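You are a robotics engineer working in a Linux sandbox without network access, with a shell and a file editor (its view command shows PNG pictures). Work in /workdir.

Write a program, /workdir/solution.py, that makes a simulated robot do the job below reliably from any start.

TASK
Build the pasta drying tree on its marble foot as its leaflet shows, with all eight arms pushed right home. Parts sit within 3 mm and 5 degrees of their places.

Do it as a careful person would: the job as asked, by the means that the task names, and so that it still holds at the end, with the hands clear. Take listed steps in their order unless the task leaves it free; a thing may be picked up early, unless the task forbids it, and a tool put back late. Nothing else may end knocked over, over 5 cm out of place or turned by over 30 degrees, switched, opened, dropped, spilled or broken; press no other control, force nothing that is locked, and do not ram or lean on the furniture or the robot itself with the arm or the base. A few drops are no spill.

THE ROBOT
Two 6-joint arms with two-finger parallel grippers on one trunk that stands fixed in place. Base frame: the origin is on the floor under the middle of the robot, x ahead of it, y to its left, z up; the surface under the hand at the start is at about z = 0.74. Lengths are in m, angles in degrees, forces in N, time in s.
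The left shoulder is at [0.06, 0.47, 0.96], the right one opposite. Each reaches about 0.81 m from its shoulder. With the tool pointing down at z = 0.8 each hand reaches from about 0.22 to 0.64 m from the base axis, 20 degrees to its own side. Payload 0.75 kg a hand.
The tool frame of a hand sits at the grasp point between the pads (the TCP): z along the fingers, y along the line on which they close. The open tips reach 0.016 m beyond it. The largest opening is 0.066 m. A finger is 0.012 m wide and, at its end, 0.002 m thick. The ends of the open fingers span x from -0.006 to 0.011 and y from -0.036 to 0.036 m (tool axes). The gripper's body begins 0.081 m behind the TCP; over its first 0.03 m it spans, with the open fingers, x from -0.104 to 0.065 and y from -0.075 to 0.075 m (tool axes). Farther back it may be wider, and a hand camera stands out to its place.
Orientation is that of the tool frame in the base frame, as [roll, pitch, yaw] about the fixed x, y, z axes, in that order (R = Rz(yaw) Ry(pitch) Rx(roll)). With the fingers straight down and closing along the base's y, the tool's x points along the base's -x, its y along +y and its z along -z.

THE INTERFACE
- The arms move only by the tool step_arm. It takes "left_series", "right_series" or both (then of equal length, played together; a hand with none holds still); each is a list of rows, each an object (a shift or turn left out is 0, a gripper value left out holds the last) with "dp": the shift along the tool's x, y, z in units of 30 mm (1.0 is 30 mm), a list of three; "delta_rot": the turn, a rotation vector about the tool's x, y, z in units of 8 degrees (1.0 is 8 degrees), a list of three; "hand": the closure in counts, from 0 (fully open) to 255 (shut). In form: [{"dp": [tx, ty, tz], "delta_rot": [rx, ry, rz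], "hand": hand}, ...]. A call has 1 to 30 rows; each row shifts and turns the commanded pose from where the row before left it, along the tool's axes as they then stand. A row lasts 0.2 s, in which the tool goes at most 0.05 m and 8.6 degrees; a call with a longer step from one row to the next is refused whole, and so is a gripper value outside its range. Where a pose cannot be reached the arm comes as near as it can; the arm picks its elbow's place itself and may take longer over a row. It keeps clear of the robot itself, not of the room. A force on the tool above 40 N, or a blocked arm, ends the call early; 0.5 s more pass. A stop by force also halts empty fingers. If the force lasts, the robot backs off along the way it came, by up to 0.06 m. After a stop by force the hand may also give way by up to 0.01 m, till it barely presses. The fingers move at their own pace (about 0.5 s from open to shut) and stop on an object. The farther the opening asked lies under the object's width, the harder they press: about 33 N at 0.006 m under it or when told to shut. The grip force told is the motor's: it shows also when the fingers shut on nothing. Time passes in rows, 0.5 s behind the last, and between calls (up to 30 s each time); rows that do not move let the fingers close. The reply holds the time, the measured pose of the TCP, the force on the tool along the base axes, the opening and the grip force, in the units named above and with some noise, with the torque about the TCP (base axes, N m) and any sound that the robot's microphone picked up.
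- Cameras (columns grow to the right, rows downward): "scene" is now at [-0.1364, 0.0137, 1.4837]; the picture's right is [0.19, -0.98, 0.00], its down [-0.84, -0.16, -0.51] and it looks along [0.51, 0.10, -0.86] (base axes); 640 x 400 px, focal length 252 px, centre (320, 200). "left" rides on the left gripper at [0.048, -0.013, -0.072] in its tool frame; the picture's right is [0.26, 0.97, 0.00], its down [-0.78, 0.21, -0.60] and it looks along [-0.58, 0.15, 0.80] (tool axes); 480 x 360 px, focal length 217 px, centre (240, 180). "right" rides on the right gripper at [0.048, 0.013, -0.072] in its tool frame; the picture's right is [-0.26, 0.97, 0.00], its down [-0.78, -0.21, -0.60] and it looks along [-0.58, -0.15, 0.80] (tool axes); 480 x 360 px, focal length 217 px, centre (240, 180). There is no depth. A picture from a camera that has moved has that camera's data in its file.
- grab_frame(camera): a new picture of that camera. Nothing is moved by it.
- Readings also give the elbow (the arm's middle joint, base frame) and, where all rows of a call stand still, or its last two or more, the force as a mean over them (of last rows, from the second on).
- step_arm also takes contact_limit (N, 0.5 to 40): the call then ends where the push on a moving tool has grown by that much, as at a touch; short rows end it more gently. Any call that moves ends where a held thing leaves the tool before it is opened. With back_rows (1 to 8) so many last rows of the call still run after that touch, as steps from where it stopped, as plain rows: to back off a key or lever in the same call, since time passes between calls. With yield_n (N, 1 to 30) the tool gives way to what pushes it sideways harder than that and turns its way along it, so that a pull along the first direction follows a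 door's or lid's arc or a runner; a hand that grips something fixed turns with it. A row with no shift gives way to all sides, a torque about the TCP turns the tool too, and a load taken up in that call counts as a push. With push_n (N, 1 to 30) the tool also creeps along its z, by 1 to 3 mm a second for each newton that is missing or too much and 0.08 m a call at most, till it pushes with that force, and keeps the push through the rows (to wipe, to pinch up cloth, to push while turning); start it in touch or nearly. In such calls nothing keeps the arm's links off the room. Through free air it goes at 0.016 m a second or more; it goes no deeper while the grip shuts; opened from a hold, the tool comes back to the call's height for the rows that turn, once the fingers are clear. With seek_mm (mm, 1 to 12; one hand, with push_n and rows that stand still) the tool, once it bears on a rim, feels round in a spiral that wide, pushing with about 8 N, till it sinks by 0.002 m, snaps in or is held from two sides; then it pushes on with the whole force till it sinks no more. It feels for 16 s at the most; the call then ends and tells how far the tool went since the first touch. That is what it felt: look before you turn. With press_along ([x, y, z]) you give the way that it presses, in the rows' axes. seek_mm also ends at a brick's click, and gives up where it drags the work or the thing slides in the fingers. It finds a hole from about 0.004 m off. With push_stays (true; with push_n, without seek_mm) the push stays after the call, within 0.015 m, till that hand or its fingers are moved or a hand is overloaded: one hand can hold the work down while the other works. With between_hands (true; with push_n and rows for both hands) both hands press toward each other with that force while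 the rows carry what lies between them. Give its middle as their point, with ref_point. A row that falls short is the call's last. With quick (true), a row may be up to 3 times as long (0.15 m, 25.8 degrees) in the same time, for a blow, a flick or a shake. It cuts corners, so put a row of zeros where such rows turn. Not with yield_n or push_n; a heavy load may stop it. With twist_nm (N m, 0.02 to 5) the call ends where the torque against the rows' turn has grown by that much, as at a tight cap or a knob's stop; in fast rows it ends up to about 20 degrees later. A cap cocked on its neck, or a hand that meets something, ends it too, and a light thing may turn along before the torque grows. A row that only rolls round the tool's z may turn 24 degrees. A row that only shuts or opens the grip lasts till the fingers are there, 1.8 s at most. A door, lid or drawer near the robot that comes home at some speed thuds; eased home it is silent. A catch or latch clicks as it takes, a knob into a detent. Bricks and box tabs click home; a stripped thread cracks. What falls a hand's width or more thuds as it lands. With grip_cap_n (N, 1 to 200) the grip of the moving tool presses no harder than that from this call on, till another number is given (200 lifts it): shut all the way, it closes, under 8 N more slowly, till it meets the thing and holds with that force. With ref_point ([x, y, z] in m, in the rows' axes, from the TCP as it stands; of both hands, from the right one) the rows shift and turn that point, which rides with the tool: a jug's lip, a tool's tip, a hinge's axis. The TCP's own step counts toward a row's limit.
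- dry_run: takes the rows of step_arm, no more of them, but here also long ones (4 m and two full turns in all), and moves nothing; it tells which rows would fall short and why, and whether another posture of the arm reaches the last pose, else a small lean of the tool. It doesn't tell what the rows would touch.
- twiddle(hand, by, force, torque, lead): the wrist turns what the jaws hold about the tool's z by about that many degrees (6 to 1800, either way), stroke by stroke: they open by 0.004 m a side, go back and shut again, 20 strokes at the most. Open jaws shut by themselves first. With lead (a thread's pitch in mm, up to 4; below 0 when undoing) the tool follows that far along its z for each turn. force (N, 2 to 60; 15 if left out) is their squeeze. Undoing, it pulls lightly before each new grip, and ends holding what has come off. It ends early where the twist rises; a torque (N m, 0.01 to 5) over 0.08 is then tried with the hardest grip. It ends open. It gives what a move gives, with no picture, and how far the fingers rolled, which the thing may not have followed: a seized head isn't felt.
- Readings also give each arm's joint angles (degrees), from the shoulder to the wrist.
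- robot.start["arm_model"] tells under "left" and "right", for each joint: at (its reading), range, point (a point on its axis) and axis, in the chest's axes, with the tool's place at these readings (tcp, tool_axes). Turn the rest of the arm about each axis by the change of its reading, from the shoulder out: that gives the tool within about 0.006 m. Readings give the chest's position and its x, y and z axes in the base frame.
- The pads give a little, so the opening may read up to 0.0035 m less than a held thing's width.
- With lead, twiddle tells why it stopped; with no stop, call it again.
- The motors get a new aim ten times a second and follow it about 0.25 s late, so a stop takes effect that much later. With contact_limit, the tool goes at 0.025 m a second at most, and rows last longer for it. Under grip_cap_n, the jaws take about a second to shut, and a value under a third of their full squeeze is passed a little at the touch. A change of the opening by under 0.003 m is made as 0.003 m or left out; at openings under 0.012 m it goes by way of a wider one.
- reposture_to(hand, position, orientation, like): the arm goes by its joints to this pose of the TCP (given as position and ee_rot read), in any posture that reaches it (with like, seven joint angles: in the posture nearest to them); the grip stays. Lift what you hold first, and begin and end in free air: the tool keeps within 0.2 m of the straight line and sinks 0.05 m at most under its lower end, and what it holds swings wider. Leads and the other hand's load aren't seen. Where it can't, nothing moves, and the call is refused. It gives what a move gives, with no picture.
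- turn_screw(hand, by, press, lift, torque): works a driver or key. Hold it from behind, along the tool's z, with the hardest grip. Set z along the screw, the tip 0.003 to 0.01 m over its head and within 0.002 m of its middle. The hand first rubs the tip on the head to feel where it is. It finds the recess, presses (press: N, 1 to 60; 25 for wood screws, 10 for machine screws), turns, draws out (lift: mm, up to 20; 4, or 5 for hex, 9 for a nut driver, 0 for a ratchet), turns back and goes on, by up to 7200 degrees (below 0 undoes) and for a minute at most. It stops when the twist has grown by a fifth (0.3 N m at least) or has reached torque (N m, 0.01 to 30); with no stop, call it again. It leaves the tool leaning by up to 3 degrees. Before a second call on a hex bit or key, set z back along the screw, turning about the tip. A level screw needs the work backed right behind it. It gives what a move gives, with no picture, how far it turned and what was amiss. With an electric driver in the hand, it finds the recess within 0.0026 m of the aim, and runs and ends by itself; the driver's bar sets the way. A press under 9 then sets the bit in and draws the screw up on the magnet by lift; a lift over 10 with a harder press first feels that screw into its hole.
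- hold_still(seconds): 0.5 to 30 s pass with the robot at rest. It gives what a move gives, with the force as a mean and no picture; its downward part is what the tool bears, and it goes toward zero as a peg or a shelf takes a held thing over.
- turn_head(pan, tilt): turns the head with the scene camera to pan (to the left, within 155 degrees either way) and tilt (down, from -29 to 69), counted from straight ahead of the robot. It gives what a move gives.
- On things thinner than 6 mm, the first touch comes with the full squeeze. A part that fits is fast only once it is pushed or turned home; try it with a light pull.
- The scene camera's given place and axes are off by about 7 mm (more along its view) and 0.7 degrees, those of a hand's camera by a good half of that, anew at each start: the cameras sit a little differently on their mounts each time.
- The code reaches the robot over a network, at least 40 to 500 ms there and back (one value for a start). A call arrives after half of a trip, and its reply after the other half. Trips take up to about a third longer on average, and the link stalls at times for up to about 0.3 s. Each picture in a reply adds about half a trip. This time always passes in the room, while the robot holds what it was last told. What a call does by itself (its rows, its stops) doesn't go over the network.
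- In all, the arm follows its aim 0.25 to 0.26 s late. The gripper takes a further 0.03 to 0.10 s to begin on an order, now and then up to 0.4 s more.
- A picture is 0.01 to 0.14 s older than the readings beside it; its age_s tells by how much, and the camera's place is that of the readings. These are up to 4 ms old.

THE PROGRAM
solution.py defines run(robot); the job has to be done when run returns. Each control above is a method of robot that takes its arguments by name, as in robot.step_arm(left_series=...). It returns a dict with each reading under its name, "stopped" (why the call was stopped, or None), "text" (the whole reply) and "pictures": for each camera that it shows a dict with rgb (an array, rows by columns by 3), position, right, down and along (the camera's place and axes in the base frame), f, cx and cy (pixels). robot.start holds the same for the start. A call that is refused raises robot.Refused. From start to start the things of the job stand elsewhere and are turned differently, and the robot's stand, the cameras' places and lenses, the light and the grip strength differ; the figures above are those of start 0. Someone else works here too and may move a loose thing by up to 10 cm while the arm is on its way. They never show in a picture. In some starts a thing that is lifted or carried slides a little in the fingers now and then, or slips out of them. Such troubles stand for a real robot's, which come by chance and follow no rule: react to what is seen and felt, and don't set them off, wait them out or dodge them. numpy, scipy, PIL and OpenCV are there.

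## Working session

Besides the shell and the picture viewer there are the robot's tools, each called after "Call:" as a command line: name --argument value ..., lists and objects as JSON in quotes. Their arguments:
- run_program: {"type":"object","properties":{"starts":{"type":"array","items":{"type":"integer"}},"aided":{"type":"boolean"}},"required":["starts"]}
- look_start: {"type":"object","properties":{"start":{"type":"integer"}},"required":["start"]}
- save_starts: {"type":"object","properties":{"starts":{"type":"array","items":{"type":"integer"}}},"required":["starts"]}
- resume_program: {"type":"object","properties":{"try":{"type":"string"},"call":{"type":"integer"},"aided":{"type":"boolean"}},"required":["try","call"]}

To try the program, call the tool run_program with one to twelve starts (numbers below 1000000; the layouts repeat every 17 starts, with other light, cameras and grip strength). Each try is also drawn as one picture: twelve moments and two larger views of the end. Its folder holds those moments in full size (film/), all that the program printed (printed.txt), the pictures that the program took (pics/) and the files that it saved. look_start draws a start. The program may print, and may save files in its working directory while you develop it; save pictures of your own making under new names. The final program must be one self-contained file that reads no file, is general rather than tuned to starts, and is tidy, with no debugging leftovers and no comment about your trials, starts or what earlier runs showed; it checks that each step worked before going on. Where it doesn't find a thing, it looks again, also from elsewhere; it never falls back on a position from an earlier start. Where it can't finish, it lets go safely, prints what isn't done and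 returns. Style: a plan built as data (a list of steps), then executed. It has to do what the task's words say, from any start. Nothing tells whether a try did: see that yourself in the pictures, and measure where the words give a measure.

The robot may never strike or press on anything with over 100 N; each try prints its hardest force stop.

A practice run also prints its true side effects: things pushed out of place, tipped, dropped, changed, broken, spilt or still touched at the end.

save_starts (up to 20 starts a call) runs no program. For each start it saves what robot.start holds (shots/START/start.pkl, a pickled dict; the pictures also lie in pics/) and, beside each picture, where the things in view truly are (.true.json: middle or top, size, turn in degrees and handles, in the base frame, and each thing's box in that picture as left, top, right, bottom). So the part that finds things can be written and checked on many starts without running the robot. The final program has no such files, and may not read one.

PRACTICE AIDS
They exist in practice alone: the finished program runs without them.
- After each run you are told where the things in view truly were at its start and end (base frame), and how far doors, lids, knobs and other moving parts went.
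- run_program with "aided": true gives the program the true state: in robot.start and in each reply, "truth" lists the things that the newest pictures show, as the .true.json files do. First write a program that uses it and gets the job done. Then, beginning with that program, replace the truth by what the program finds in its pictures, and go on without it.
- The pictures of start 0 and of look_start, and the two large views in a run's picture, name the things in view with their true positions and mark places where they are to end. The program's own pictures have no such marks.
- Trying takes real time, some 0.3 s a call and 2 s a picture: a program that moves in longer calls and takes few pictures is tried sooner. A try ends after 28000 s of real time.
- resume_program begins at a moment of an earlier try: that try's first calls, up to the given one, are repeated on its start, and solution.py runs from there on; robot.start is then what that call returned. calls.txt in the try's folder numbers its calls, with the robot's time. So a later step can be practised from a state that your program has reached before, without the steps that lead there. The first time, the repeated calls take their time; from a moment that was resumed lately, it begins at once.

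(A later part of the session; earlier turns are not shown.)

View /workdir/runs/046_start250/film.png

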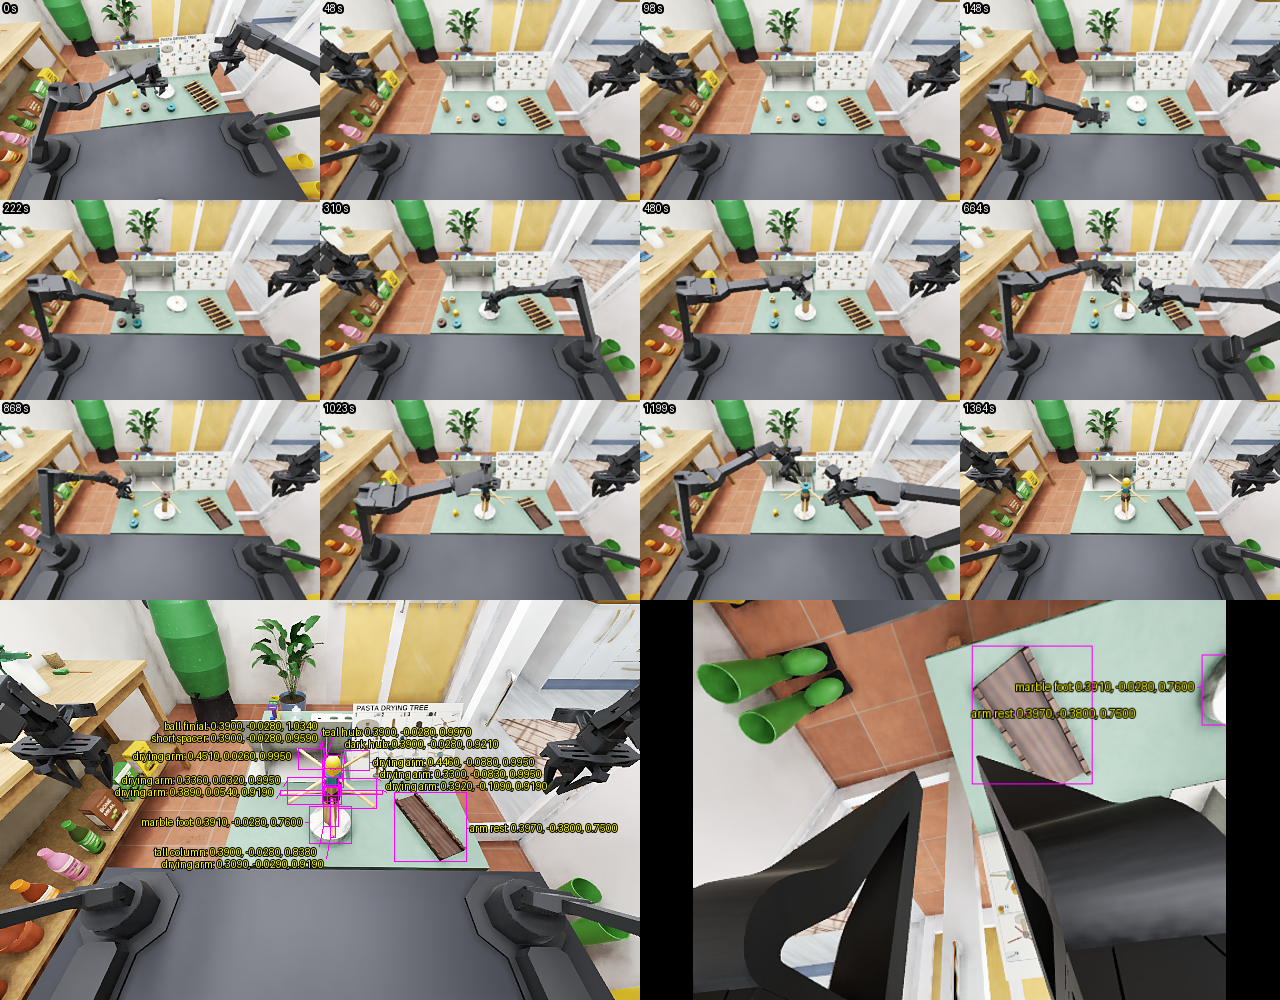

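```bash
cd /workdir && wc -l src/*.py && cat src/10_geometry.py src/20_shapes.py src/30_view.py
```

```text
   131 src/10_geometry.py
   170 src/20_shapes.py
   156 src/30_view.py
   251 src/40_belief.py
   287 src/45_sight.py
   168 src/50_arm.py
    91 src/55_space.py
   200 src/60_cell.py
   251 src/70_hands.py
   351 src/75_build.py
    56 src/80_plan.py
  2112 total
from collections import Counter, namedtuple
from itertools import combinations, product, zip_longest

import cv2
import numpy as np
from scipy.sparse.csgraph import dijkstra
from scipy.spatial import ConvexHull

MM = 0.001
DEG = np.pi / 180
TABLE = 0.74
UP = np.array([0.0, 0.0, 1.0])


class Trouble(Exception):
    """A step did not work out."""


class Stopped(Trouble):
    """An arm met too much force."""


# ---------------------------------------------------------------- geometry

def unit(v):
    return v / (np.linalg.norm(v, axis=-1, keepdims=True) + 1e-15)


def spin(vector):
    """Rotation matrix of a rotation vector."""
    return cv2.Rodrigues(np.asarray(vector, float))[0]


def spin_of(R):
    """Rotation vector of a rotation matrix."""
    half = np.array([R[2, 1] - R[1, 2], R[0, 2] - R[2, 0], R[1, 0] - R[0, 1]]) / 2
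    return half if np.trace(R) > 2.9999 else cv2.Rodrigues(np.ascontiguousarray(R))[0].ravel()


def about_x(degrees):
    return spin([degrees * DEG, 0, 0])


def about_y(degrees):
    return spin([0, degrees * DEG, 0])


def about_z(degrees):
    return spin([0, 0, degrees * DEG])


def frame(R=np.eye(3), p=(0, 0, 0)):
    T = np.eye(4)
    T[:3, :3], T[:3, 3] = R, p
    return T


def shift(*p):
    return frame(p=np.ravel(p))


def inverse(T):
    return frame(T[:3, :3].T, -T[:3, :3].T @ T[:3, 3])


def carry(T, points):
    return np.asarray(points) @ T[:3, :3].T + T[:3, 3]


def nudge(T, twist):
    """T shifted, and turned about its own origin, along its parent's axes."""
    return frame(spin(twist[3:]) @ T[:3, :3], T[:3, 3] + twist[:3])


def gap(A, B):
    """The twist that nudges B into A."""
    return np.r_[A[:3, 3] - B[:3, 3], spin_of(A[:3, :3] @ B[:3, :3].T)]


def spatial(R, origin):
    """Maps a twist about origin, in the axes R, to one about the world's origin."""
    return np.block([[R, np.cross(origin, R.T).T], [np.zeros((3, 3)), R]])


def spread(mm, degrees):
    """Covariance of a pose with these deviations in place and turn."""
    return np.diag(np.r_[np.ones(3) * mm * MM, np.ones(3) * degrees * DEG] ** 2)


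def ramp(x, zero, one):
    return np.clip((x - zero) / (one - zero), 0, 1)


def heading(v):
    return np.arctan2(v[1], v[0]) / DEG


def level(degrees):
    return np.array([np.cos(degrees * DEG), np.sin(degrees * DEG), 0])


def wrap(degrees, period=360):
    return (degrees + period / 2) % period - period / 2


def slope_of(T):
    """The angle between a frame's z axis and its parent's."""
    return np.arccos(np.clip(T[2, 2], -1, 1)) / DEG


def pointing(p, azimuth, tilt):
    """Tool pose at p whose fingers close level and lean from straight down toward azimuth."""
    return frame(about_z(azimuth) @ about_y(-tilt) @ np.diag([-1.0, 1, -1]), p)


def from_segment(points, a, b):
    """Distance of points from the line segment between a and b."""
    along = np.clip((points - a) @ (b - a) / max((b - a) @ (b - a), 1e-12), 0, 1)
    return np.linalg.norm(points - a - np.multiply.outer(along, b - a), axis=-1)


def cuboid(*spans):
    return np.array(list(product(*spans))) * MM


def skin(hulls, pitch=7 * MM):
    """Points along the edges of convex hulls."""
    points = [np.linspace(hull[a], hull[b], int(np.linalg.norm(hull[a] - hull[b]) / pitch) + 2) for hull in hulls
              for a, b in {pair for face in ConvexHull(hull).simplices for pair in combinations(sorted(face), 2)}]
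    points = np.vstack([*hulls, *points])
    return points[np.unique(np.round(points / pitch), axis=0, return_index=True)[1]]


# ------------------------------------------------------------------ shapes

class Shape:
    """Convex solids about a z axis, with points along their edges."""

    def __init__(self, height, radius):
        self.height, self.radius = height * MM, radius * MM
        self.rows, self.solids, self.hulls, self.ball = [], [], [], None

    def edge(self, a, b, face1, face2, soft=False, pitch=2 * MM, margin=MM):
        """A soft edge shows only where it is part of the outline."""
        length = np.linalg.norm(b - a)
        count = max(1, round((length - 2 * margin) / pitch))
        for k in range(count):
            t = (margin + (length - 2 * margin) * (k + 0.5) / count) / length
            self.rows.append(np.r_[a + (b - a) * t, (b - a) / length, face1, face2, soft])

    def solid(self, normals, corners):
        self.solids.append((normals, (corners @ normals.T).max(0)))
        self.hulls.append(corners)

    def prism(self, sides, profile, soft=(), pitch=2 * MM):
        """profile lists (radius, z) in mm from the bottom up; many sides make it round."""
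        profile = np.array(profile) * MM
        angle = 2 * np.pi * np.arange(sides) / sides
        corner = np.c_[np.cos(angle + np.pi / sides), np.sin(angle + np.pi / sides)]
        corner /= np.cos(np.pi / sides) if sides <= 8 else 1
        rings = [np.c_[r * corner, np.full(sides, z)] for r, z in profile]
        walls = [unit(np.c_[dz * np.cos(angle), dz * np.sin(angle), np.full(sides, -dr)])
                 for dr, dz in np.diff(profile, axis=0)]
        faces = [np.tile(-UP, (sides, 1)), *walls, np.tile(UP, (sides, 1))]
        for j, ring in enumerate(rings):
            for i in range(sides):
                self.edge(ring[i - 1], ring[i], faces[j][i], faces[j + 1][i], j in soft, min(pitch, self.radius / 7),
                          MM if sides <= 8 else 0)
                if j < len(walls) and profile[j + 1, 1] - profile[j, 1] > 3 * MM:
                    self.edge(ring[i], rings[j + 1][i], walls[j][i], walls[j][(i + 1) % sides],
                              sides > 8, pitch)
        self.solid(np.vstack([*walls, UP, -UP]), np.vstack(rings))
        return self

    def tenon(self):
        z = self.height / MM
        return self.prism(4, [(8, z), (8, z + 13.5), (6.5, z + 15)], soft=(2,))

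    def socket(self):
        corners = [level(45 + 90 * k) * 8.3 * MM * 2 ** 0.5 for k in range(5)]
        for a, b in zip(corners, corners[1:]):
            self.edge(a, b, -UP, -UP)
        return self

    def holes(self, first):
        for out in (level(first + 90 * k) for k in range(4)):
            side = np.cross(UP, out)
            for a in np.arange(16) * np.pi / 8:
                point = out * self.radius + UP * HOLE_Z + HOLE_R * (np.cos(a) * side + np.sin(a) * UP)
                self.rows.append(np.r_[point, np.cos(a) * UP - np.sin(a) * side, out, out, False])
        return self

    def sphere(self, z, radius):
        self.ball = (UP * z, radius)
        k = np.arange(60) + 0.5
        rise, angle = 1 - k / 30, np.pi * (1 + 5 ** 0.5) * k
        normals = np.c_[np.sqrt(1 - rise ** 2)[:, None] * np.c_[np.cos(angle), np.sin(angle)], rise]
        self.solid(normals, UP * z + normals * radius * 0.97)
        return self

    def hides(self, eye, points, grow=0.0):
        """Which points lie behind this shape as seen from eye."""
        rays, hidden = points - eye, np.zeros(len(points), bool)
        for normals, offsets in self.solids:
            rate = rays @ normals.T
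            t = (offsets + grow - normals @ eye) / np.where(abs(rate) < 1e-12, 1e-12, rate)
            enter = np.where(rate < 0, t, 0).max(1).clip(0)
            leave = np.where(rate >= 0, t, 1).min(1).clip(None, 1)
            hidden |= (leave - enter) * np.linalg.norm(rays, axis=1) > 1.2 * MM
        return hidden

    def filling(self, grow):
        """Points spread over the shape's main body, grown or shrunk by this much."""
        corners = np.vstack(self.hulls if self.ball else self.hulls[:1])
        heights = np.linspace(corners[:, 2].min() - grow, corners[:, 2].max() + grow, 5 + int(self.height / 0.015))
        return np.array([level(45 * k) * (self.radius + grow) + UP * z for z in heights for k in range(8)])

    def outline(self, eye):
        """The edge points that show from eye, thinned where edges run toward it, and the edges' directions."""
        rows = self.rows = np.asarray(self.rows)
        sight = unit(eye - rows[:, :3])
        a, b = (sight * rows[:, 6:9]).sum(1), (sight * rows[:, 9:12]).sum(1)
        shown = np.where(rows[:, 12] > 0, a * b < 0, np.maximum(a, b) > 0.04)
        across = np.sqrt(abs(1 - (sight * rows[:, 3:6]).sum(1) ** 2))
        rows = rows[shown & (across > 0.75 * (np.arange(len(rows)) * 0.618 % 1)), :6]
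        if self.ball:
            centre, radius = self.ball
            toward, ratio = unit(eye - centre), radius / np.linalg.norm(eye - centre)
            u = unit(np.cross(toward, [0.01, 0, 1]))
            angle = np.arange(48)[:, None] * np.pi / 24
            out = np.cos(angle) * u + np.sin(angle) * np.cross(toward, u)
            rim = centre + radius * (toward * ratio + out * np.sqrt(1 - ratio ** 2))
            rows = np.vstack([rows, np.c_[rim, np.cross(toward, out)]])
        rows = rows[~self.hides(eye, rows[:, :3], -0.1 * MM)] if self.solids else rows
        return rows[:, :3], rows[:, 3:]


def block(sides, radius, height):
    return Shape(height, radius).prism(sides, [(radius, 0), (radius, height)]).socket()


HOLE_Z, HOLE_R, HOLE_DEPTH = 25 * MM, 6.1 * MM, 22 * MM
HALF_ARM = 75 * MM
TENON = 15 * MM
PLAY = 2.0  # degrees that a part can turn either way on its tenon
DROOP = 1.7  # degrees that an arm sinks in its hole


def turns(*degrees):
    return [frame(about_z(turn)) for turn in degrees]


# rests: the tilts at which it can lie on a table; likenesses: other poses in which it looks much the same;
# grip: the height and the width at which it is gripped; first_hole: a hub's holes, in degrees from its tenon's faces
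Kind = namedtuple("Kind", "shape colour rests likenesses grip first_hole", defaults=(None,))
KINDS = {
    "foot": Kind(Shape(26, 75).prism(64, [(75, 3), (75, 24), (73, 26)], (1, 2), 5 * MM).tenon(), "white", [0],
                 turns(*range(-40, 50, 8)), (41, 16)),
    "column": Kind(block(4, 17, 130).tenon(), "wood", [0, 79, 90, 101], [], (65, 34)),
    "dark hub": Kind(block(8, 28, 36).tenon().holes(45), "brown", [0, 90, 145, 180], turns(45), (24, 56), 45),
    "spacer": Kind(block(4, 17, 40).tenon(), "wood", [0, 90, 180], [], (25, 34)),
    "teal hub": Kind(block(8, 28, 36).tenon().holes(0), "teal", [0, 90, 145, 180], turns(45), (24, 56), 0),
    "finial": Kind(block(4, 17, 20).sphere(35 * MM, 18 * MM), "yellow", [0, 88], [], (16, 34)),
    "arm": Kind(Shape(150, 5).prism(20, [(3.6, -75), (5.1, -73.5), (5.1, 73.5), (3.6, 75)], (0, 1, 2, 3)), "wood",
                [77, 90], [shift(0, 0, slide * MM) for slide in range(-21, 22, 3)], (0, 10)),
}
RACK_HEIGHT = 21 * MM
RACK_BLOCKS = [cuboid((-50, 50), (-135, 135), (-50, 6)), cuboid((-50, -41), (-135, 135), (-50, 21)),
               cuboid((41, 50), (-135, 135), (-50, 21))]
LYING = frame(about_y(90))
PAD = shift(-2 * MM, 0, 10 * MM)  # the middle of the finger pads, in the tool frame
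APPROACH, LIFT = 75 * MM, 30 * MM  # the straight ways in to a grasp and up from it

# A finger in the tool frame (mm, y outward from its pad): its hulls, and the edges that its camera sees.
FINGER_HULLS = [
    np.array([[-3.3, 0, 17], [5, 0, 17], [6, 2.3, 17], [-3.3, 2.3, 17], [-26.5, 6.5, -49], [-26, 28, -49],
              [17.5, 6.2, -39.5], [17, 24.7, -34.7]]) * MM,
    np.array([[x, y, z] for x, z in ((-27, -49), (-27, -70), (18, -39), (24, -43), (27.5, -49), (27, -70))
              for y in (2.5 - z / 10, 31)]) * MM]
FINGER_EDGES = np.array([
    [[6.37, 2.32, 17.16], [17.01, 24.63, -34.67]], [[-3.08, 0.13, 16.7], [-26.54, 6.56, -49.13]],
    [[-3.08, 0.13, 16.7], [4.4, 0.08, 16.57]], [[0.22, 2.12, -0.85], [-19.35, 7.42, -55.51]],
    [[0.22, 2.12, -0.85], [9.1, 5.94, -42.89]]]) * MM


def both_fingers(points, width):
    return [(points + [0, width / 2, 0]) * [1, sign, 1] for sign in (1, -1)]


def finger_shape(width, edges=FINGER_EDGES):
    shape = Shape(0, 30)
    for a, b in np.concatenate(both_fingers(edges, width)):
        shape.edge(a, b, [1, 0, 0], [0, 0, -1], pitch=2.5 * MM, margin=2.5 * MM)
    return shape


def hand_hulls(width):
    finger = [np.vstack([FINGER_HULLS[0], cuboid((-6, 11), (0, 2), (16,))]), FINGER_HULLS[1]]
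    return [side for hull in finger for side in both_fingers(hull, width)] + [
        cuboid((-24, 24), (-75, 75), (-97, -66)), cuboid((24, 66), (-26, 26), (-95, -66)),
        cuboid((-106, -20), (-24, 24), (-135, -95)), cuboid((-35, 35), (-35, 35), (-235, -95))]


# ---------------------------------------------------------------- pictures

class Fit(namedtuple("Fit", "T share count information pull", defaults=(0.0, 0, None, None))):
    """A pose laid over a picture: of count visible edge points, this share was found in place."""

    @property
    def merit(self):
        return self.count * (self.share - 0.4)


class View:
    """A picture, with the means to lay shapes over its edges. Poses are in the camera's frame."""

    def __init__(self, picture, camera):
        self.rgb, self.f, self.camera = picture["rgb"], picture["f"], camera
        self.centre = np.array([picture["cx"], picture["cy"]]) - 0.5
        self.tones = cv2.GaussianBlur(self.rgb.astype(np.float32) + 40, (0, 0), 0.7)
        self.free = np.ones(self.rgb.shape[:2], bool)
        self.glare = cv2.erode(self.rgb.min(2), np.ones((5, 5))) > 243  # no edge can show here
        self.slopes = self.colours = None
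        self.chance = 0.52  # the share of a shape's edges that may be found where it is not

    def against(self, backdrop):
        """Leaves only the outline of what an earlier picture from the same place did not show."""
        change = np.log(self.tones / backdrop.tones)
        change = np.linalg.norm(change - np.median(change, axis=(0, 1)), axis=2)
        self.tones, self.chance = np.dstack([100 + 20 * np.tanh(change / 0.3)] * 3), 0.44
        return self

    def bears_out(self, fit, margin=0.0):
        return fit.count * (fit.share - self.chance) >= 7 and fit.share >= self.chance + margin

    def pixels(self, points):
        return points[..., :2] / np.maximum(points[..., 2:], 5 * MM) * self.f + self.centre

    def sample(self, image, pixels):
        """Values of image at pixels; 0 outside the picture."""
        at = np.round(pixels).astype(int)
        inside = ((at >= 3) & (at < np.array(self.free.shape[::-1]) - 3)).all(-1)
        return np.where(inside, image[at[..., 1] * inside, at[..., 0] * inside], 0)

    def on_plane(self, image, points):
        """Values of image at points given in the room."""
        return self.sample(image * self.free, self.pixels(carry(inverse(self.camera.world()), points)))

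    def colour(self, name, table_points):
        """How much each pixel looks like this colour, judged against the table top's own."""
        if self.colours is None:
            logs = np.log(cv2.GaussianBlur(self.rgb.astype(np.float32), (0, 0), 0.7) + 10)
            tints = logs[..., 0] - logs[..., 1], logs[..., 2] - logs[..., 1], logs[..., 1]
            seen = np.array([self.on_plane(tint, table_points) for tint in tints]).T
            seen = seen[(seen[:, 2] > 4.5) & (seen[:, 2] < np.log(260)) & (seen[:, 0] > -0.4)]
            if len(seen) > len(self.camera.tints):
                self.camera.tints = seen
            seen = self.camera.tints
            if len(seen) < 20:
                return np.zeros(self.free.shape)
            mint = np.median(seen[abs(seen[:, 0] - np.percentile(seen[:, 0], 20)) < 0.04], axis=0)
            red, blue, light = (tint - own for tint, own in zip(tints, mint))
            warm, yellow = ramp(red, 0.08, 0.16), -blue / np.maximum(red, 0.05)
            self.colours = {
                "table": ramp(np.maximum(abs(red), abs(blue)), 0.09, 0.05) * ramp(light, -1.1, -0.8),
                "white": np.maximum(ramp(abs(red - 0.14), 0.11, 0.07) * ramp(blue, -0.05, 0) * ramp(light, -0.7, -0.4),
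                                    self.rgb.min(2) > 245),
                "wood": warm * ramp(abs(yellow - 1.15), 0.95, 0.65) * ramp(light, -1.3, -0.9),
                "yellow": ramp(yellow, 1.7, 2.2) * ramp(blue, -0.2, -0.35),
                "brown": warm * ramp(light, -0.15, -0.3) * np.maximum(ramp(yellow, 0.65, 0.4), ramp(light, -0.9, -1.2)),
                "teal": ramp(red, -0.12, -0.22)}
        return self.colours[name]

    def cover(self, hulls, grow=0):
        """The part of the picture that these convex hulls fill."""
        mask = np.zeros(self.free.shape, np.uint8)
        for hull in hulls:
            if hull[:, 2].max() > 0.01:
                cv2.fillConvexPoly(mask, cv2.convexHull(np.round(self.pixels(hull)).astype(np.int32)), 1)
        return cv2.dilate(mask, cv2.getStructuringElement(cv2.MORPH_ELLIPSE, (2 * grow + 1,) * 2)) > 0

    def edges(self, shape, T, others=()):
        """The shape's visible edge points, their pixels and the edges' normals in the picture."""
        points, along = shape.outline(inverse(T)[:3, 3])
        points, along = carry(T, points), along @ T[:3, :3].T
        shown = (points[:, 2] > 0.02) & (self.sample(self.free, self.pixels(points)) > 0)
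        for other, there in others:
            back = inverse(there)
            shown[shown] = ~other.hides(back[:3, 3], carry(back, points[shown]), 0.8 * MM)
        points, along = points[shown], along[shown]
        pixels = self.pixels(points)
        tangent = unit(self.pixels(points + 1e-4 * along) - pixels)
        return points, pixels, np.c_[-tangent[:, 1], tangent[:, 0]]

    def match(self, pixels, normals, reach):
        """Offset and strength of the likeliest edge within reach of each pixel."""
        steps = np.arange(-reach - 1.5, reach + 1.51, 0.5)
        line = pixels[:, None] + steps[:, None] * normals[:, None]
        profile = 0
        for aside in (-1, 0, 1):
            at = (line + aside * normals[:, None, ::-1] * [1, -1]).astype(np.float32)
            profile += cv2.remap(self.tones, at, None, cv2.INTER_CUBIC, borderMode=cv2.BORDER_REPLICATE)
        profile *= 100 / profile.mean(1, keepdims=True)
        slope = np.linalg.norm(profile[:, 2:] - profile[:, :-2], axis=2)
        before, here, after = slope[:, :-2], slope[:, 1:-1], slope[:, 2:]
        offset = steps[2:-2] + 0.25 * np.clip((before - after) / np.minimum(before - 2 * here + after, -1e-6), -1, 1)
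        strength = np.where((here >= before) & (here > after), here, 0)
        best = np.arange(len(pixels)), (np.sqrt(strength) * np.exp(-0.8 * (offset / reach) ** 2)).argmax(1)
        return offset[best], strength[best]

    def fit(self, shape, T, expected, doubt, others=(), reaches=(5, 4, 3, 2.5, 2, 2)):
        """Refines T against the edges, given the pose expected with the covariance doubt."""
        prior = np.linalg.inv(doubt)
        for reach in reaches:
            points, pixels, normals = self.edges(shape, T, others)
            if len(points) < 12:
                return Fit(T)
            offset, strength = self.match(pixels, normals, reach)
            depth = points[:, 2:]
            rate = self.f * np.c_[normals / depth, -(normals * points[:, :2]).sum(1, keepdims=True) / depth ** 2]
            J = np.c_[rate, np.cross(points - T[:3, 3], rate)]
            trust = np.clip(strength / 12, 0, 1) * (strength > 2) / (0.3 * reach) ** 2
            step, pull = np.zeros(6), prior @ gap(expected, T)
            for width in (0.5, 0.5, 0.25, 0.25, 0.25):
                weight = trust / (1 + ((offset - J @ step) / (width * reach)) ** 2) ** 2
                information = J.T @ (J * weight[:, None])
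                step = np.linalg.solve(information + prior, J.T @ (weight * offset) + pull)
            T = nudge(T, step)
        rest = offset - J @ step
        found = (abs(rest) < 0.8) & (strength > 3)
        share = np.maximum(found, self.chance * self.sample(self.glare, pixels)).mean()
        return Fit(T, share, len(points), information, J.T @ (weight * rest))

    def search(self, shape, poses, span, others=()):
        """Slides each pose up to span pixels over the picture; returns them best first."""
        if self.slopes is None:
            soft = cv2.GaussianBlur(np.log(self.tones) * 100, (0, 0), 0.8)
            dx, dy = cv2.Sobel(soft, -1, 1, 0) / 8, cv2.Sobel(soft, -1, 0, 1) / 8
            maps = []
            for c, s, _ in (level(22.5 * k).astype(np.float32) for k in range(8)):
                across = (np.linalg.norm(dx * c + dy * s, axis=2) - np.linalg.norm(dy * c - dx * s, axis=2)).clip(0)
                across = np.where(self.free, across / (across + 5), 0.15).astype(np.float32)
                maps.append(cv2.GaussianBlur(cv2.dilate(across, np.ones((3, 3))), (0, 0), 1))
            self.slopes = np.pad(maps, ((0, 0), (60, 60), (60, 60)))
        span, found = int(min(span, 60)), []
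        for T in poses:
            points, pixels, normals = self.edges(shape, T, others)
            if len(points) < 12:
                continue
            kinds = np.round(np.arctan2(normals[:, 1], normals[:, 0]) * 8 / np.pi).astype(int) % 8
            score = sum(self.slopes[kind, y - span:y + span + 1, x - span:x + span + 1]
                        for kind, (x, y) in zip(kinds, np.round(pixels).astype(int) + 60)) / (len(points) + 15)
            down, right = np.array(np.unravel_index(score.argmax(), score.shape)) - span
            ray = points.mean(0) / points[:, 2].mean()
            swing = np.cross(unit(ray), unit(ray + np.array([right, down, 0]) / self.f))
            found.append((score.max(), frame(spin(swing)) @ T))
        return [T for _, T in sorted(found, key=lambda entry: -entry[0])]
```

```bash
cd /workdir && cat src/40_belief.py src/45_sight.py
```

```text
# ------------------------------------------------------------------ belief

class Belief:
    """A Kalman filter over a tree of frames: the arms' errors, the cameras and the parts."""

    def __init__(self):
        self.nodes, self.P = [], np.zeros((0, 0))

    def add(self, node):
        self.nodes.append(node)
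        self.P = np.pad(self.P, (0, 6))
        return slice(len(self.P) - 6, len(self.P))

    def relative(self, node, other):
        """The pose of node in other's frame, and how it varies with the filter's state."""
        T, there = node.world(), other.world()
        axes = spatial(there[:3, :3], T[:3, 3])
        return inverse(there) @ T, np.linalg.solve(axes, node.rates() - other.rates())

    def learn(self, node, other, T, information, pull=np.zeros(6)):
        """Takes in that node was measured at T in other's frame."""
        done = np.zeros(len(self.P))
        for _ in range(3):
            now, G = self.relative(node, other)
            gain = self.P @ G.T @ np.linalg.inv(np.eye(6) + information @ G @ self.P @ G.T)
            change = gain @ (information @ (gap(T, now) + G @ done) + pull)
            for each in self.nodes:
                each.correct((change - done)[each.states])
            done = change
        self.P -= gain @ information @ G @ self.P
        self.P = (self.P + self.P.T) / 2


class Node:
    """A frame whose pose on its parent is known with some doubt."""

    def __init__(self, belief, parent=None, T=np.eye(4), doubt=spread(0, 0)):
        self.belief, self.states = belief, belief.add(self)
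        self.place(parent, T, doubt)

    def place(self, parent, T, doubt):
        self.parent, self.T = parent, T
        P = self.belief.P
        P[self.states], P[:, self.states] = 0, 0
        P[self.states, self.states] = doubt

    def blur(self, doubt):
        self.belief.P[self.states, self.states] += doubt

    def hand_over(self, parent):
        """Hangs the frame on another parent without moving it."""
        self.T, G = self.belief.relative(self, parent)
        F = np.eye(len(self.belief.P))
        F[self.states] = G
        self.parent, self.belief.P = parent, F @ self.belief.P @ F.T

    def correct(self, change):
        self.T = nudge(self.T, change)

    def world(self):
        return self.T if self.parent is None else self.parent.world() @ self.T

    def own_rates(self):
        return spatial(self.parent.world()[:3, :3], self.world()[:3, 3])

    def rates(self):
        """The frame's twist in the world for a change in each of the filter's states."""
        if self.parent is None:
            return np.zeros((6, len(self.belief.P)))
        rates = self.parent.rates()
        rates[:, self.states] = self.own_rates()
        return rates

    @property
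    def at(self):
        return self.world()[:3, 3]


class Camera(Node):
    tints = ()  # the table top's colours as this camera has shown them


class Part(Node):
    """A part: lost (no parent), loose in the room, in a hand, or fitted at a seat of its host."""

    def __init__(self, belief, name, kind):
        super().__init__(belief)
        self.name, self.kind, self.shape = name, KINDS[kind], KINDS[kind].shape
        self.is_arm, self.skin = kind == "arm", skin(self.shape.hulls)
        self.width = self.kind.grip[1] * MM
        self.opening = 0.026 if self.is_arm else min(self.width + 0.032, 0.066)
        self.end = shift(0, 0, -HALF_ARM * self.is_arm)  # the end that goes into the fit
        self.depth = HOLE_DEPTH if self.is_arm else TENON
        self.slack, self.host, self.seat, self.home = spread(0, 0), None, None, False
        self.origin = self.gripped = None  # its pose in the room and in the hand when it was picked up
        self.absences = 0  # how often in a row it was not seen in its place
        self.sought = False  # whether it has been looked for since it was lost
        self.misses = self.presses = 0  # how often it failed to go in, and was pressed again

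    @property
    def tip(self):
        return self.T @ self.end

    @property
    def may_have_fallen(self):
        return self.at.any() and len(self.kind.rests) > 1

    @property
    def askew(self):
        """Whether it lies loose other than as it was laid out."""
        return self.slack[2, 2] > MM ** 2

    @property
    def swung(self):
        """Whether a held arm has swung so far in the fingers that the hand's camera sees little but its end."""
        return self.is_arm and slope_of(inverse(self.gripped) @ self.T) > 13

    def in_pads(self, mm, degrees):
        """The covariance of its pose in the hand, for these deviations about the finger pads."""
        lever = spatial(np.eye(3), PAD[:3, 3] - self.T[:3, 3])
        return lever @ spread(mm, degrees) @ lever.T

    def axial(self, mm, degrees):
        """The covariance of its pose, for these deviations along and about its own axis."""
        axes = np.kron(np.eye(2), self.T[:3, :3])
        return axes @ spread([0, 0, mm], [0, 0, degrees]) @ axes.T

    def put(self, parent, T, doubt, slack):
        """slack is how far it may turn out to have shifted there."""
        self.place(parent, T, doubt)
        self.slack = slack

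    def as_gripped(self, slide=0.0):
        """Takes it to lie in the hand as it was gripped, but for this slide along its axis."""
        self.place(self.parent, self.gripped @ shift(0, 0, slide), self.in_pads([1, 2, 1], [3, 1.5, 3]))

    def lose(self):
        """Gives up its place; its pose remains as a hint."""
        self.place(None, self.world(), spread(0, 0))
        self.host, self.home, self.sought, self.absences = None, False, False, 0

    def in_seat(self, mm, degrees):
        """The covariance of its pose on its host, for these deviations about its seated end."""
        lever = spatial(self.seat[:3, :3], self.seat[:3, :3] @ (self.end[:3, 3] + UP * self.depth / 2))
        return lever @ spread(mm, degrees) @ lever.T

    def play(self):
        return self.in_seat(0.4, [0.7, 0.7, PLAY])

    def reseat(self):
        pivot = self.end @ shift(UP * self.depth / 2)
        rest = self.seat @ pivot @ frame(about_y(DROOP * self.is_arm)) @ inverse(pivot)
        self.put(self.host, rest, self.play(), self.in_seat([2, 2, 6], 3))

    def rejoin(self):
        """Takes in that it sits on its host, although a hand holds it."""
        self.belief.learn(self, self.host, self.seat, np.linalg.inv(self.play()))

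    def offset(self):
        """Its pose as seen from its seat."""
        return inverse(self.host.world() @ self.seat) @ self.world()

    def top_seats(self):
        return [frame(about_z(turn), UP * self.shape.height) for turn in (0, 90, 180, 270)]

    def hole_seats(self):
        along = shift(self.shape.radius - HOLE_DEPTH + HALF_ARM, 0, HOLE_Z)
        return [frame(about_z(self.kind.first_hole + turn)) @ along @ LYING for turn in (0, 90, 180, 270)]

    def twins(self):
        """Turns that leave a loose arm looking the same, each with the drawback of gripping it after that."""
        if not self.is_arm or self.host:
            return [(0, np.eye(4))]
        axis = self.world()[:3, 2]
        ends = [about_z(heading(way)) @ about_y(np.arccos(way[2]) / DEG) for way in (axis, -axis)]
        return [(abs(roll) / 10, frame(self.world()[:3, :3].T @ R @ about_z(roll)))
                for R in ends for roll in (0, -15, 15, -30, 30)]

    def grasps(self):
        """Tool poses in the part's frame, each with its drawback."""
        if self.is_arm:
            return [(abs(tilt - 35) / 10 + (behind / 17) ** 2 + rise,  # held far from its middle, it sags
                     inverse(LYING) @ pointing([behind * MM, 0, rise * MM], 180, tilt) @ inverse(PAD))
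                    for behind, tilt, rise in product((14, 21, 28, 40), (15, 25, 35, 45), (0, 4, 7))]
        sides = range(0, 360, 90 if self.kind.first_hole is None else 45)
        return [(abs(tilt - 33) / 10 + 2 * (side % 90 == self.kind.first_hole),
                 pointing(UP * self.kind.grip[0] * MM, side, tilt) @ inverse(PAD))
                for side, tilt in product(sides, range(-35, 170, 10))]

    def below(self):
        """The parts that it stands on, from the foot up."""
        return [*self.host.below(), self.host] if self.host else []

    def rides_on(self, node):
        return self.parent is node or isinstance(self.parent, Part) and self.parent.rides_on(node)

    def hulls(self, T):
        return [carry(T @ self.world(), hull) for hull in self.shape.hulls]


class Linkage(Node):
    """An arm's six joints; its states are the errors of their readings."""

    UPPER, FORE, HAND = np.array([0.06, 0, 0.3]), 0.3, 0.2
    LOW, HIGH = np.array([-170, -100, 10, -172, 8, -172]), np.array([170, 66, 170, 172, 122, 172])

    def __init__(self, belief, base):
        super().__init__(belief, base, doubt=np.diag(np.array([1.2, 0.7, 0.7, 3, 2, 3]) * DEG) ** 2)
        self.read, self.errors = np.zeros(6), np.zeros(6)

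    @classmethod
    def links(cls, q):
        """Axis and a point on it for each joint, and the tool's pose, from the shoulder."""
        turret = about_z(q[0])
        fore = turret @ about_y(q[1] + q[2])
        elbow = turret @ about_y(q[1]) @ cls.UPPER
        wrist = elbow + fore[:, 2] * cls.FORE
        rolled = fore @ about_z(q[3])
        R = rolled @ about_y(q[4]) @ about_z(q[5])
        axes = np.array([UP, turret[:, 1], turret[:, 1], fore[:, 2], rolled[:, 1], R[:, 2]])
        points = np.array([0 * UP, 0 * UP, elbow, wrist, wrist, wrist])
        return axes, points, frame(R, wrist + R[:, 2] * cls.HAND)

    @classmethod
    def solve(cls, T):
        """Joint angles for a tool pose from the shoulder; None if it is out of reach."""
        wrist = T[:3, 3] - cls.HAND * T[:3, 2]
        upper, kink = np.linalg.norm(cls.UPPER), np.arctan2(cls.UPPER[0], cls.UPPER[2])
        cosine = (wrist @ wrist - upper ** 2 - cls.FORE ** 2) / (2 * upper * cls.FORE)
        if abs(cosine) > 1:
            return None
        bend = np.arccos(cosine)
        lean = np.arctan2(np.hypot(*wrist[:2]), wrist[2])
        lean -= np.arctan2(cls.FORE * np.sin(bend), upper + cls.FORE * cosine)
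        M = (about_z(heading(wrist)) @ about_y((lean + bend) / DEG)).T @ T[:3, :3]
        return np.array([heading(wrist) * DEG, lean - kink, bend + kink, np.arctan2(M[1, 2], M[0, 2]),
                         np.arccos(np.clip(M[2, 2], -1, 1)), np.arctan2(M[2, 1], -M[2, 0])]) / DEG

    def correct(self, change):
        self.errors = self.errors + change / DEG

    def world(self):
        return self.parent.world() @ self.links(self.read + self.errors)[2]

    def own_rates(self):
        axes, points, _ = self.links(self.read + self.errors)
        base = self.parent.world()
        axes = axes @ base[:3, :3].T
        return np.c_[np.cross(carry(base, points), axes), axes].T


# ------------------------------------------------------------------- sight

ON_TABLE = spread([5, 5, 0.1], [0.05, 0.05, 6])
TUMBLED = spread([5, 5, 6], [5, 5, 6])


def upright(T):
    """The nearest pose in which a part stands on the table."""
    return frame(about_z(heading(T[:3, 0])), [*T[:2, 3], TABLE])


class Table:
    """The free strip of table top between its front edge and the two leaflet stands."""

    def __init__(self, view):
        grid = self.grid(0.15, 0.95, -0.7, 0.7, 5 * MM)
        mask = view.on_plane(view.colour("table", self.grid(0.3, 0.6, -0.35, 0.4, 0.01).reshape(-1, 3)), grid) > 0.5
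        mask = cv2.morphologyEx(mask.astype(np.uint8), cv2.MORPH_OPEN, np.ones((3, 3)))
        _, labels, sizes, _ = cv2.connectedComponentsWithStats(cv2.dilate(mask, np.ones((5, 45))))
        if len(sizes) < 2 or sizes[1:, 4].max() < 4000:
            raise Trouble("the table top is not to be seen")
        mask = (mask > 0) & (labels == 1 + sizes[1:, 4].argmax())
        used = mask.sum(0) > 4
        x, y = np.where(mask, grid[..., 0], np.nan)[:, used], grid[0, used, 1]
        self.right, self.left, self.middle = y.min(), y.max(), (y.min() + y.max()) / 2
        self.front = np.percentile(np.nanmin(x, axis=0), 30)
        self.backs = [np.percentile(np.nanmax(x, axis=0)[side], 65) for side in (y > self.middle, y <= self.middle)]
        self.rack = None

    @staticmethod
    def grid(x0, x1, y0, y1, step):
        x, y = np.mgrid[x0:x1:step, y0:y1:step]
        return np.dstack([x, y, np.full_like(x, TABLE)])

    def inset(self, points):
        """How far inside the strip these points lie."""
        x, y = points[..., 0], points[..., 1]
        back = np.where(y > self.middle, *self.backs)
        return np.min([x - self.front, back - x, self.left - y, y - self.right], axis=0)

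    def spots(self, step, margin):
        points = self.grid(0.17, 0.95, -0.7, 0.7, step).reshape(-1, 3)
        return points[self.inset(points) > margin]

    def on_rack(self, T):
        """Whether an arm at T lies across both rails of the rack."""
        if self.rack is None:
            return True
        local = inverse(self.rack) @ T
        return (abs(local[:2, 3]) < [0.025, 0.14]).all() and abs(local[1, 2]) < 0.12

    def clearance(self, points):
        """Distance to the top and the rack, and to the robot's own platform and the stands.

        The left stand leans toward the robot, the right one away from it.
        """
        x, y, z = points.T
        over, below = z - (TABLE + 0.27), [z - TABLE]
        if self.rack is not None:
            local = carry(inverse(self.rack), points)
            below += [np.maximum(corners[0] - local, local - corners[-1]).max(1) for corners in RACK_BLOCKS]
        beside = [np.maximum(x - 0.175, z - 0.835),
                  np.max([self.backs[0] - x, over, self.middle - 0.02 - y], axis=0),
                  np.maximum((self.backs[1] - x + 0.55 * (z - TABLE)) * 0.87, over)]
        return np.min(below), np.min(beside)


class Sight:
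    """Finds parts in pictures and keeps the belief in line with them."""

    def __init__(self):
        self.belief = Belief()
        self.room = Node(self.belief)
        self.parts = {name: Part(self.belief, name, name) for name in KINDS if name != "arm"}
        self.parts.update({f"arm {n}": Part(self.belief, f"arm {n}", "arm") for n in range(1, 9)})
        self.table = None
        self.random = np.random.default_rng(0)

    def known(self, but=()):
        return [part for part in self.parts.values() if part.parent is not None and part not in but]

    def loose(self):
        return [part for part in self.known() if part.parent is self.room]

    def blockers(self, view, part):
        """The other parts that may hide some of this one."""
        back = inverse(view.camera.world())
        ray = unit(carry(back, part.at)) if part.parent else None
        others = [(other.shape, back @ other.world()) for other in self.known([part])]
        return [(shape, T) for shape, T in others if ray is None or np.linalg.norm(np.cross(ray, T[:3, 3])) < 0.25]

    def expectation(self, view, part):
        """The part's pose in the camera's frame, its doubt, and the map from the axes of the part's parent."""
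        T, G = self.belief.relative(part, view.camera)
        axes = (inverse(view.camera.world()) @ part.parent.world())[:3, :3]
        return T, G @ self.belief.P @ G.T + spread(0.3, 0.2), np.kron(np.eye(2), axes)

    def best_fit(self, view, part, expected, doubt, poses=None):
        """The best fit within doubt of the expected pose, or near the given poses."""
        others = self.blockers(view, part)
        span = 3 * view.f * np.sqrt(doubt[0, 0] + doubt[1, 1]) / max(expected[2, 3], 0.05)
        starts = [expected]
        if poses is not None:
            starts += view.search(part.shape, poses, 10, others)[:4]
        elif span > 7:
            draws = self.random.multivariate_normal(np.zeros(6), doubt, 24)
            starts += view.search(part.shape, starts + [nudge(expected, x) for x in draws], min(span, 30), others)[:2]
        return max((view.fit(part.shape, T, expected, doubt, others) for T in starts),
                   key=lambda fit: fit.merit, default=Fit(expected))

    def absorb(self, view, part, fit):
        """Learns from a fit, allowing for edges that all lie a little off."""
        ray, distance = unit(fit.T[:3, 3]), np.linalg.norm(fit.T[:3, 3])
        floor = spread(0.15 * distance / view.f / MM, 0.2)
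        floor[:3, :3] += np.outer(ray, ray) * (0.15 * distance ** 2 / view.f / max(part.shape.radius, 0.015)) ** 2
        damp = np.linalg.inv(np.eye(6) + fit.information @ floor)
        self.belief.learn(part, view.camera, fit.T, damp @ fit.information, damp @ fit.pull)
        if part.parent is self.room:
            part.T = shift(UP * max(0, TABLE - carry(part.T, part.skin)[:, 2].min())) @ part.T

    @staticmethod
    def plausible(T, expected, doubt):
        miss = gap(T, expected)
        return miss @ np.linalg.solve(doubt, miss) < 25

    def track(self, view, part, slack=None, poses=None):
        """Measures a part about where it is believed to be, or within its slack. Returns whether it is there."""
        slack = part.slack if slack is None else slack
        expected, doubt, axes = self.expectation(view, part)
        fit = self.best_fit(view, part, expected, doubt)
        fits = view.bears_out(fit) and self.plausible(fit.T, expected, doubt)
        if poses or fit.count >= 16 and (not fits or fit.share < 0.8):
            doubt = doubt + axes @ slack @ axes.T
            wider = self.best_fit(view, part, expected, doubt, poses)
            better = wider.share > fit.share and wider.merit > 1.1 * fit.merit + 4
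            if ((better if fits else wider.merit > (view.chance - 0.37) * fit.count + 4)
                    and view.bears_out(wider, 0.08) and self.plausible(wider.T, expected, doubt)):
                part.blur(slack)
                fit, fits = wider, True
        if fits:
            self.absorb(view, part, fit)
        return fits

    def shown(self, view, part):
        """The share of the part's edges that the picture should show."""
        T = inverse(view.camera.world()) @ part.world()
        return len(view.edges(part.shape, T, self.blockers(view, part))[0]) / len(part.shape.outline(inverse(T)[:3, 3])[0])

    def in_plain_view(self, view, part, within):
        return np.linalg.norm(part.at - view.camera.at) < within and self.shown(view, part) > 0.7

    def vanished(self, view, part):
        """Whether a loose part's place is in plain view and shows nothing of its colour."""
        if not self.in_plain_view(view, part, 0.3):
            return False
        body = view.cover(part.hulls(inverse(view.camera.world()))) & view.free
        return view.colour(part.kind.colour, self.table.spots(0.01, 0.01))[body].mean() < 0.1

    def reconsider(self, view, part):
        """Tries the poses in which a loose part looks much the same. Returns by how much it was turned."""
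        T, doubt, axes = self.expectation(view, part)
        doubt, others = doubt + axes @ part.axial(1, 3) @ axes.T, self.blockers(view, part)
        starts = [T, *(T @ like for like in part.kind.likenesses)]
        now, *fits = [view.fit(part.shape, start, start, doubt, others, (3, 2, 2)) for start in starts]
        best = max(fits, key=lambda fit: fit.merit, default=now)
        if best.merit <= now.merit + (0.04 if part.is_arm else 0.015) * now.count:
            return 0
        change = inverse(T) @ best.T
        turn = heading(change[:3, 0]) * (not part.is_arm)
        part.T = part.T @ frame(about_z(turn), UP * change[2, 3] * part.is_arm)
        part.blur(part.axial(2 * part.is_arm, 3))
        self.track(view, part)
        return abs(turn)

    def resting(self, part, tumbled):
        """The poses in which the part can rest at the origin: as it was laid out, or on anything after a fall."""
        if not tumbled:
            return [frame(about_z(yaw), UP * RACK_HEIGHT) @ LYING for yaw in range(0, 180, 3)] if part.is_arm else [np.eye(4)]
        corners, poses = np.vstack(part.shape.hulls), []
        for tilt, lift in product(part.kind.rests, (0, 0.024)):
            faces = (0, 45) if 0 < tilt < 180 and part.kind.first_hole is not None else (0,)
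            period = 90 if tilt % 180 == 0 else 180 if part.is_arm and tilt == 90 else 360
            for face, yaw in product(faces, np.arange(0, period, min(10, 0.5 / part.shape.height))):
                R = about_z(yaw) @ about_y(tilt) @ about_z(face)
                poses.append(frame(R, UP * (lift - (corners @ R[2]).min())))
        return poses

    def candidates(self, view, part, tumbled=False, count=3):
        """The likeliest sites of a part by its colour, away from the other known parts; for each, its poses there."""
        spots, paint = self.table.spots(4 * MM, part.shape.radius - 0.04), self.paint(view, part)
        if view.camera.parent is not self.room:
            spots = spots[np.linalg.norm(spots - view.camera.at, axis=1) < 0.44]
        inner, shell = part.shape.filling(-3 * MM), part.shape.filling(8 * MM)
        paint, back, found = np.nan_to_num(paint) * view.free, inverse(view.camera.world()), []
        rests = self.resting(part, tumbled)

        def painted(points):
            return view.sample(paint, view.pixels(carry(back, points)))

        for n, rest in enumerate(rests):
            middle = carry(rest, inner.mean(0))
            near = spots[painted(spots + middle + rest[:3, 2] * 0.008) > 0.3]
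            inside, around = (painted(near[:, None] + carry(rest, points)).mean(1) for points in (inner, shell))
            found.append(np.c_[inside - 0.7 * around, np.full(len(near), n), near, view.pixels(carry(back, near + middle))])
        found = np.vstack(found)
        found = found[np.argsort(-found[:, 0])[:(found[:, 0] > 0.25).sum()]]
        while count and len(found):
            best = shift(found[0, 2:5]) @ rests[int(found[0, 1])]
            here = view.sample(view.cover([carry(back @ best, part.shape.filling(0.012))]), found[:, 5:]) > 0
            here[0] = True
            site, found, count = found[here], found[~here], count - 1
            site = site[np.sort(np.unique(site[:, 1], return_index=True)[1])]
            yield [shift(row[2:5]) @ rests[int(row[1])] for row in site[:300]]

    def contrast(self, view, part, T):
        """How much more the part's colour shows inside its outline than around it."""
        hulls = [carry(T, hull) for hull in part.shape.hulls]
        paint, body = self.paint(view, part), view.cover(hulls)
        valid = view.free & ~np.isnan(paint)
        inside = ~(cv2.dilate((~body).astype(np.uint8), np.ones((3, 3))) > 0) & valid
        inside &= (view.rgb[..., 1] < 245) | (paint > 0.5)  # glare hides the colour
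        around = view.cover(hulls, 5) & ~view.cover(hulls, 2) & valid
        return paint[inside].mean() - paint[around].mean() if inside.any() and around.any() else 0

    def convincing(self, view, part, fit):
        """Whether a fit shows the whole part from near, on the table, and standing out by its colour."""
        whole, wooden = len(part.shape.outline(inverse(fit.T)[:3, 3])[0]), part.kind.colour == "wood"
        return (fit.share >= (0.58 if part.is_arm else 0.65) and fit.count >= (0.75 if wooden else 0.65) * whole
                and np.linalg.norm(fit.T[:3, 3]) < 0.42 and self.table.inset((view.camera.world() @ fit.T)[:3, 3]) > -0.03
                and self.contrast(view, part, fit.T) > (0.7 if wooden else 0.5))

    def paint(self, view, part):
        """How much each pixel has the part's colour; NaN on the other known parts that might be taken for it."""
        back = inverse(view.camera.world())
        hulls = [hull for other in self.known([part]) if other.kind.colour != "white" for hull in other.hulls(back)]
        return np.where(view.cover(hulls, 1), np.nan, view.colour(part.kind.colour, self.table.spots(0.01, 0.01)))

    def likeliest(self, view, part, poses):
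        """Which of these poses a fallen part has: the pose, refined, and how far it may yet be off."""
        camera, others = view.camera.world(), self.blockers(view, part)
        axes = np.kron(np.eye(2), camera[:3, :3])
        doubt = axes.T @ spread([15, 15, 8], [7, 7, 15]) @ axes
        fits = [view.fit(part.shape, T, T, doubt, others)
                for T in view.search(part.shape, inverse(camera) @ poses, 8, others)[:12]]
        fits = [fit for fit in fits if carry(camera @ fit.T, part.skin)[:, 2].min() > TABLE - 9 * MM]
        T = camera @ max(fits, key=lambda fit: fit.merit).T if fits else poses[0]
        if slope_of(T) < 10 and T[2, 3] < TABLE + 0.012:
            return upright(T), ON_TABLE
        return T, TUMBLED

    def identify(self, view, part, T, slack):
        """Looks for the part's edges at a candidate pose; if they are there, that is where it now is."""
        before = part.parent, part.T, part.slack, self.belief.P.copy()
        was = self.expectation(view, part)[:2] if part.parent is self.room else None
        part.put(self.room, T, slack + spread([15, 15, 0], [0, 0, 40]), slack)
        expected, doubt, _ = self.expectation(view, part)
        yaws = range(-45, 45, 6) if abs(T[2, 2]) > 0.99 else (-6, -3, 0, 3, 6)
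        back = inverse(view.camera.world())
        fit = self.best_fit(view, part, expected, doubt, [back @ nudge(T, np.r_[0, 0, 0, UP * a * DEG]) for a in yaws])
        seen = self.convincing(view, part, fit) and self.plausible(fit.T, expected, doubt)
        if seen and was and T[2, 2] > 0.99:
            same = [fit.T @ frame(about_z(a)) for a in range(0, 360, 90)]
            same = [T for T in same if self.plausible(T, *was)]
            if same:
                part.parent, part.T, part.slack, self.belief.P = before
                fit = fit._replace(T=same[0])
        if seen:
            self.absorb(view, part, fit)
            self.reconsider(view, part)
        else:
            part.parent, part.T, part.slack, self.belief.P = before
        return seen

    def find(self, view, part, tumbled=False):
        return any(self.identify(view, part, *(self.likeliest(view, part, poses) if tumbled else (poses[0], ON_TABLE)))
                   for poses in self.candidates(view, part, tumbled))

    def find_arms(self, view, racked):
        """Adds the fallen arms that the picture shows to the known ones; with racked, those on the rack too."""
        lost = [part for part in self.parts.values() if part.is_arm and part.parent is None]
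        for T, *_ in list(self.candidates(view, lost[0], False, len(lost) + 2)) if lost and racked else ():
            if lost and self.table.on_rack(T) and self.identify(view, lost[0], T, ON_TABLE):
                lost.pop(0)
        if lost and self.table.rack is not None:
            self.find(view, lost[0], tumbled=True)
```

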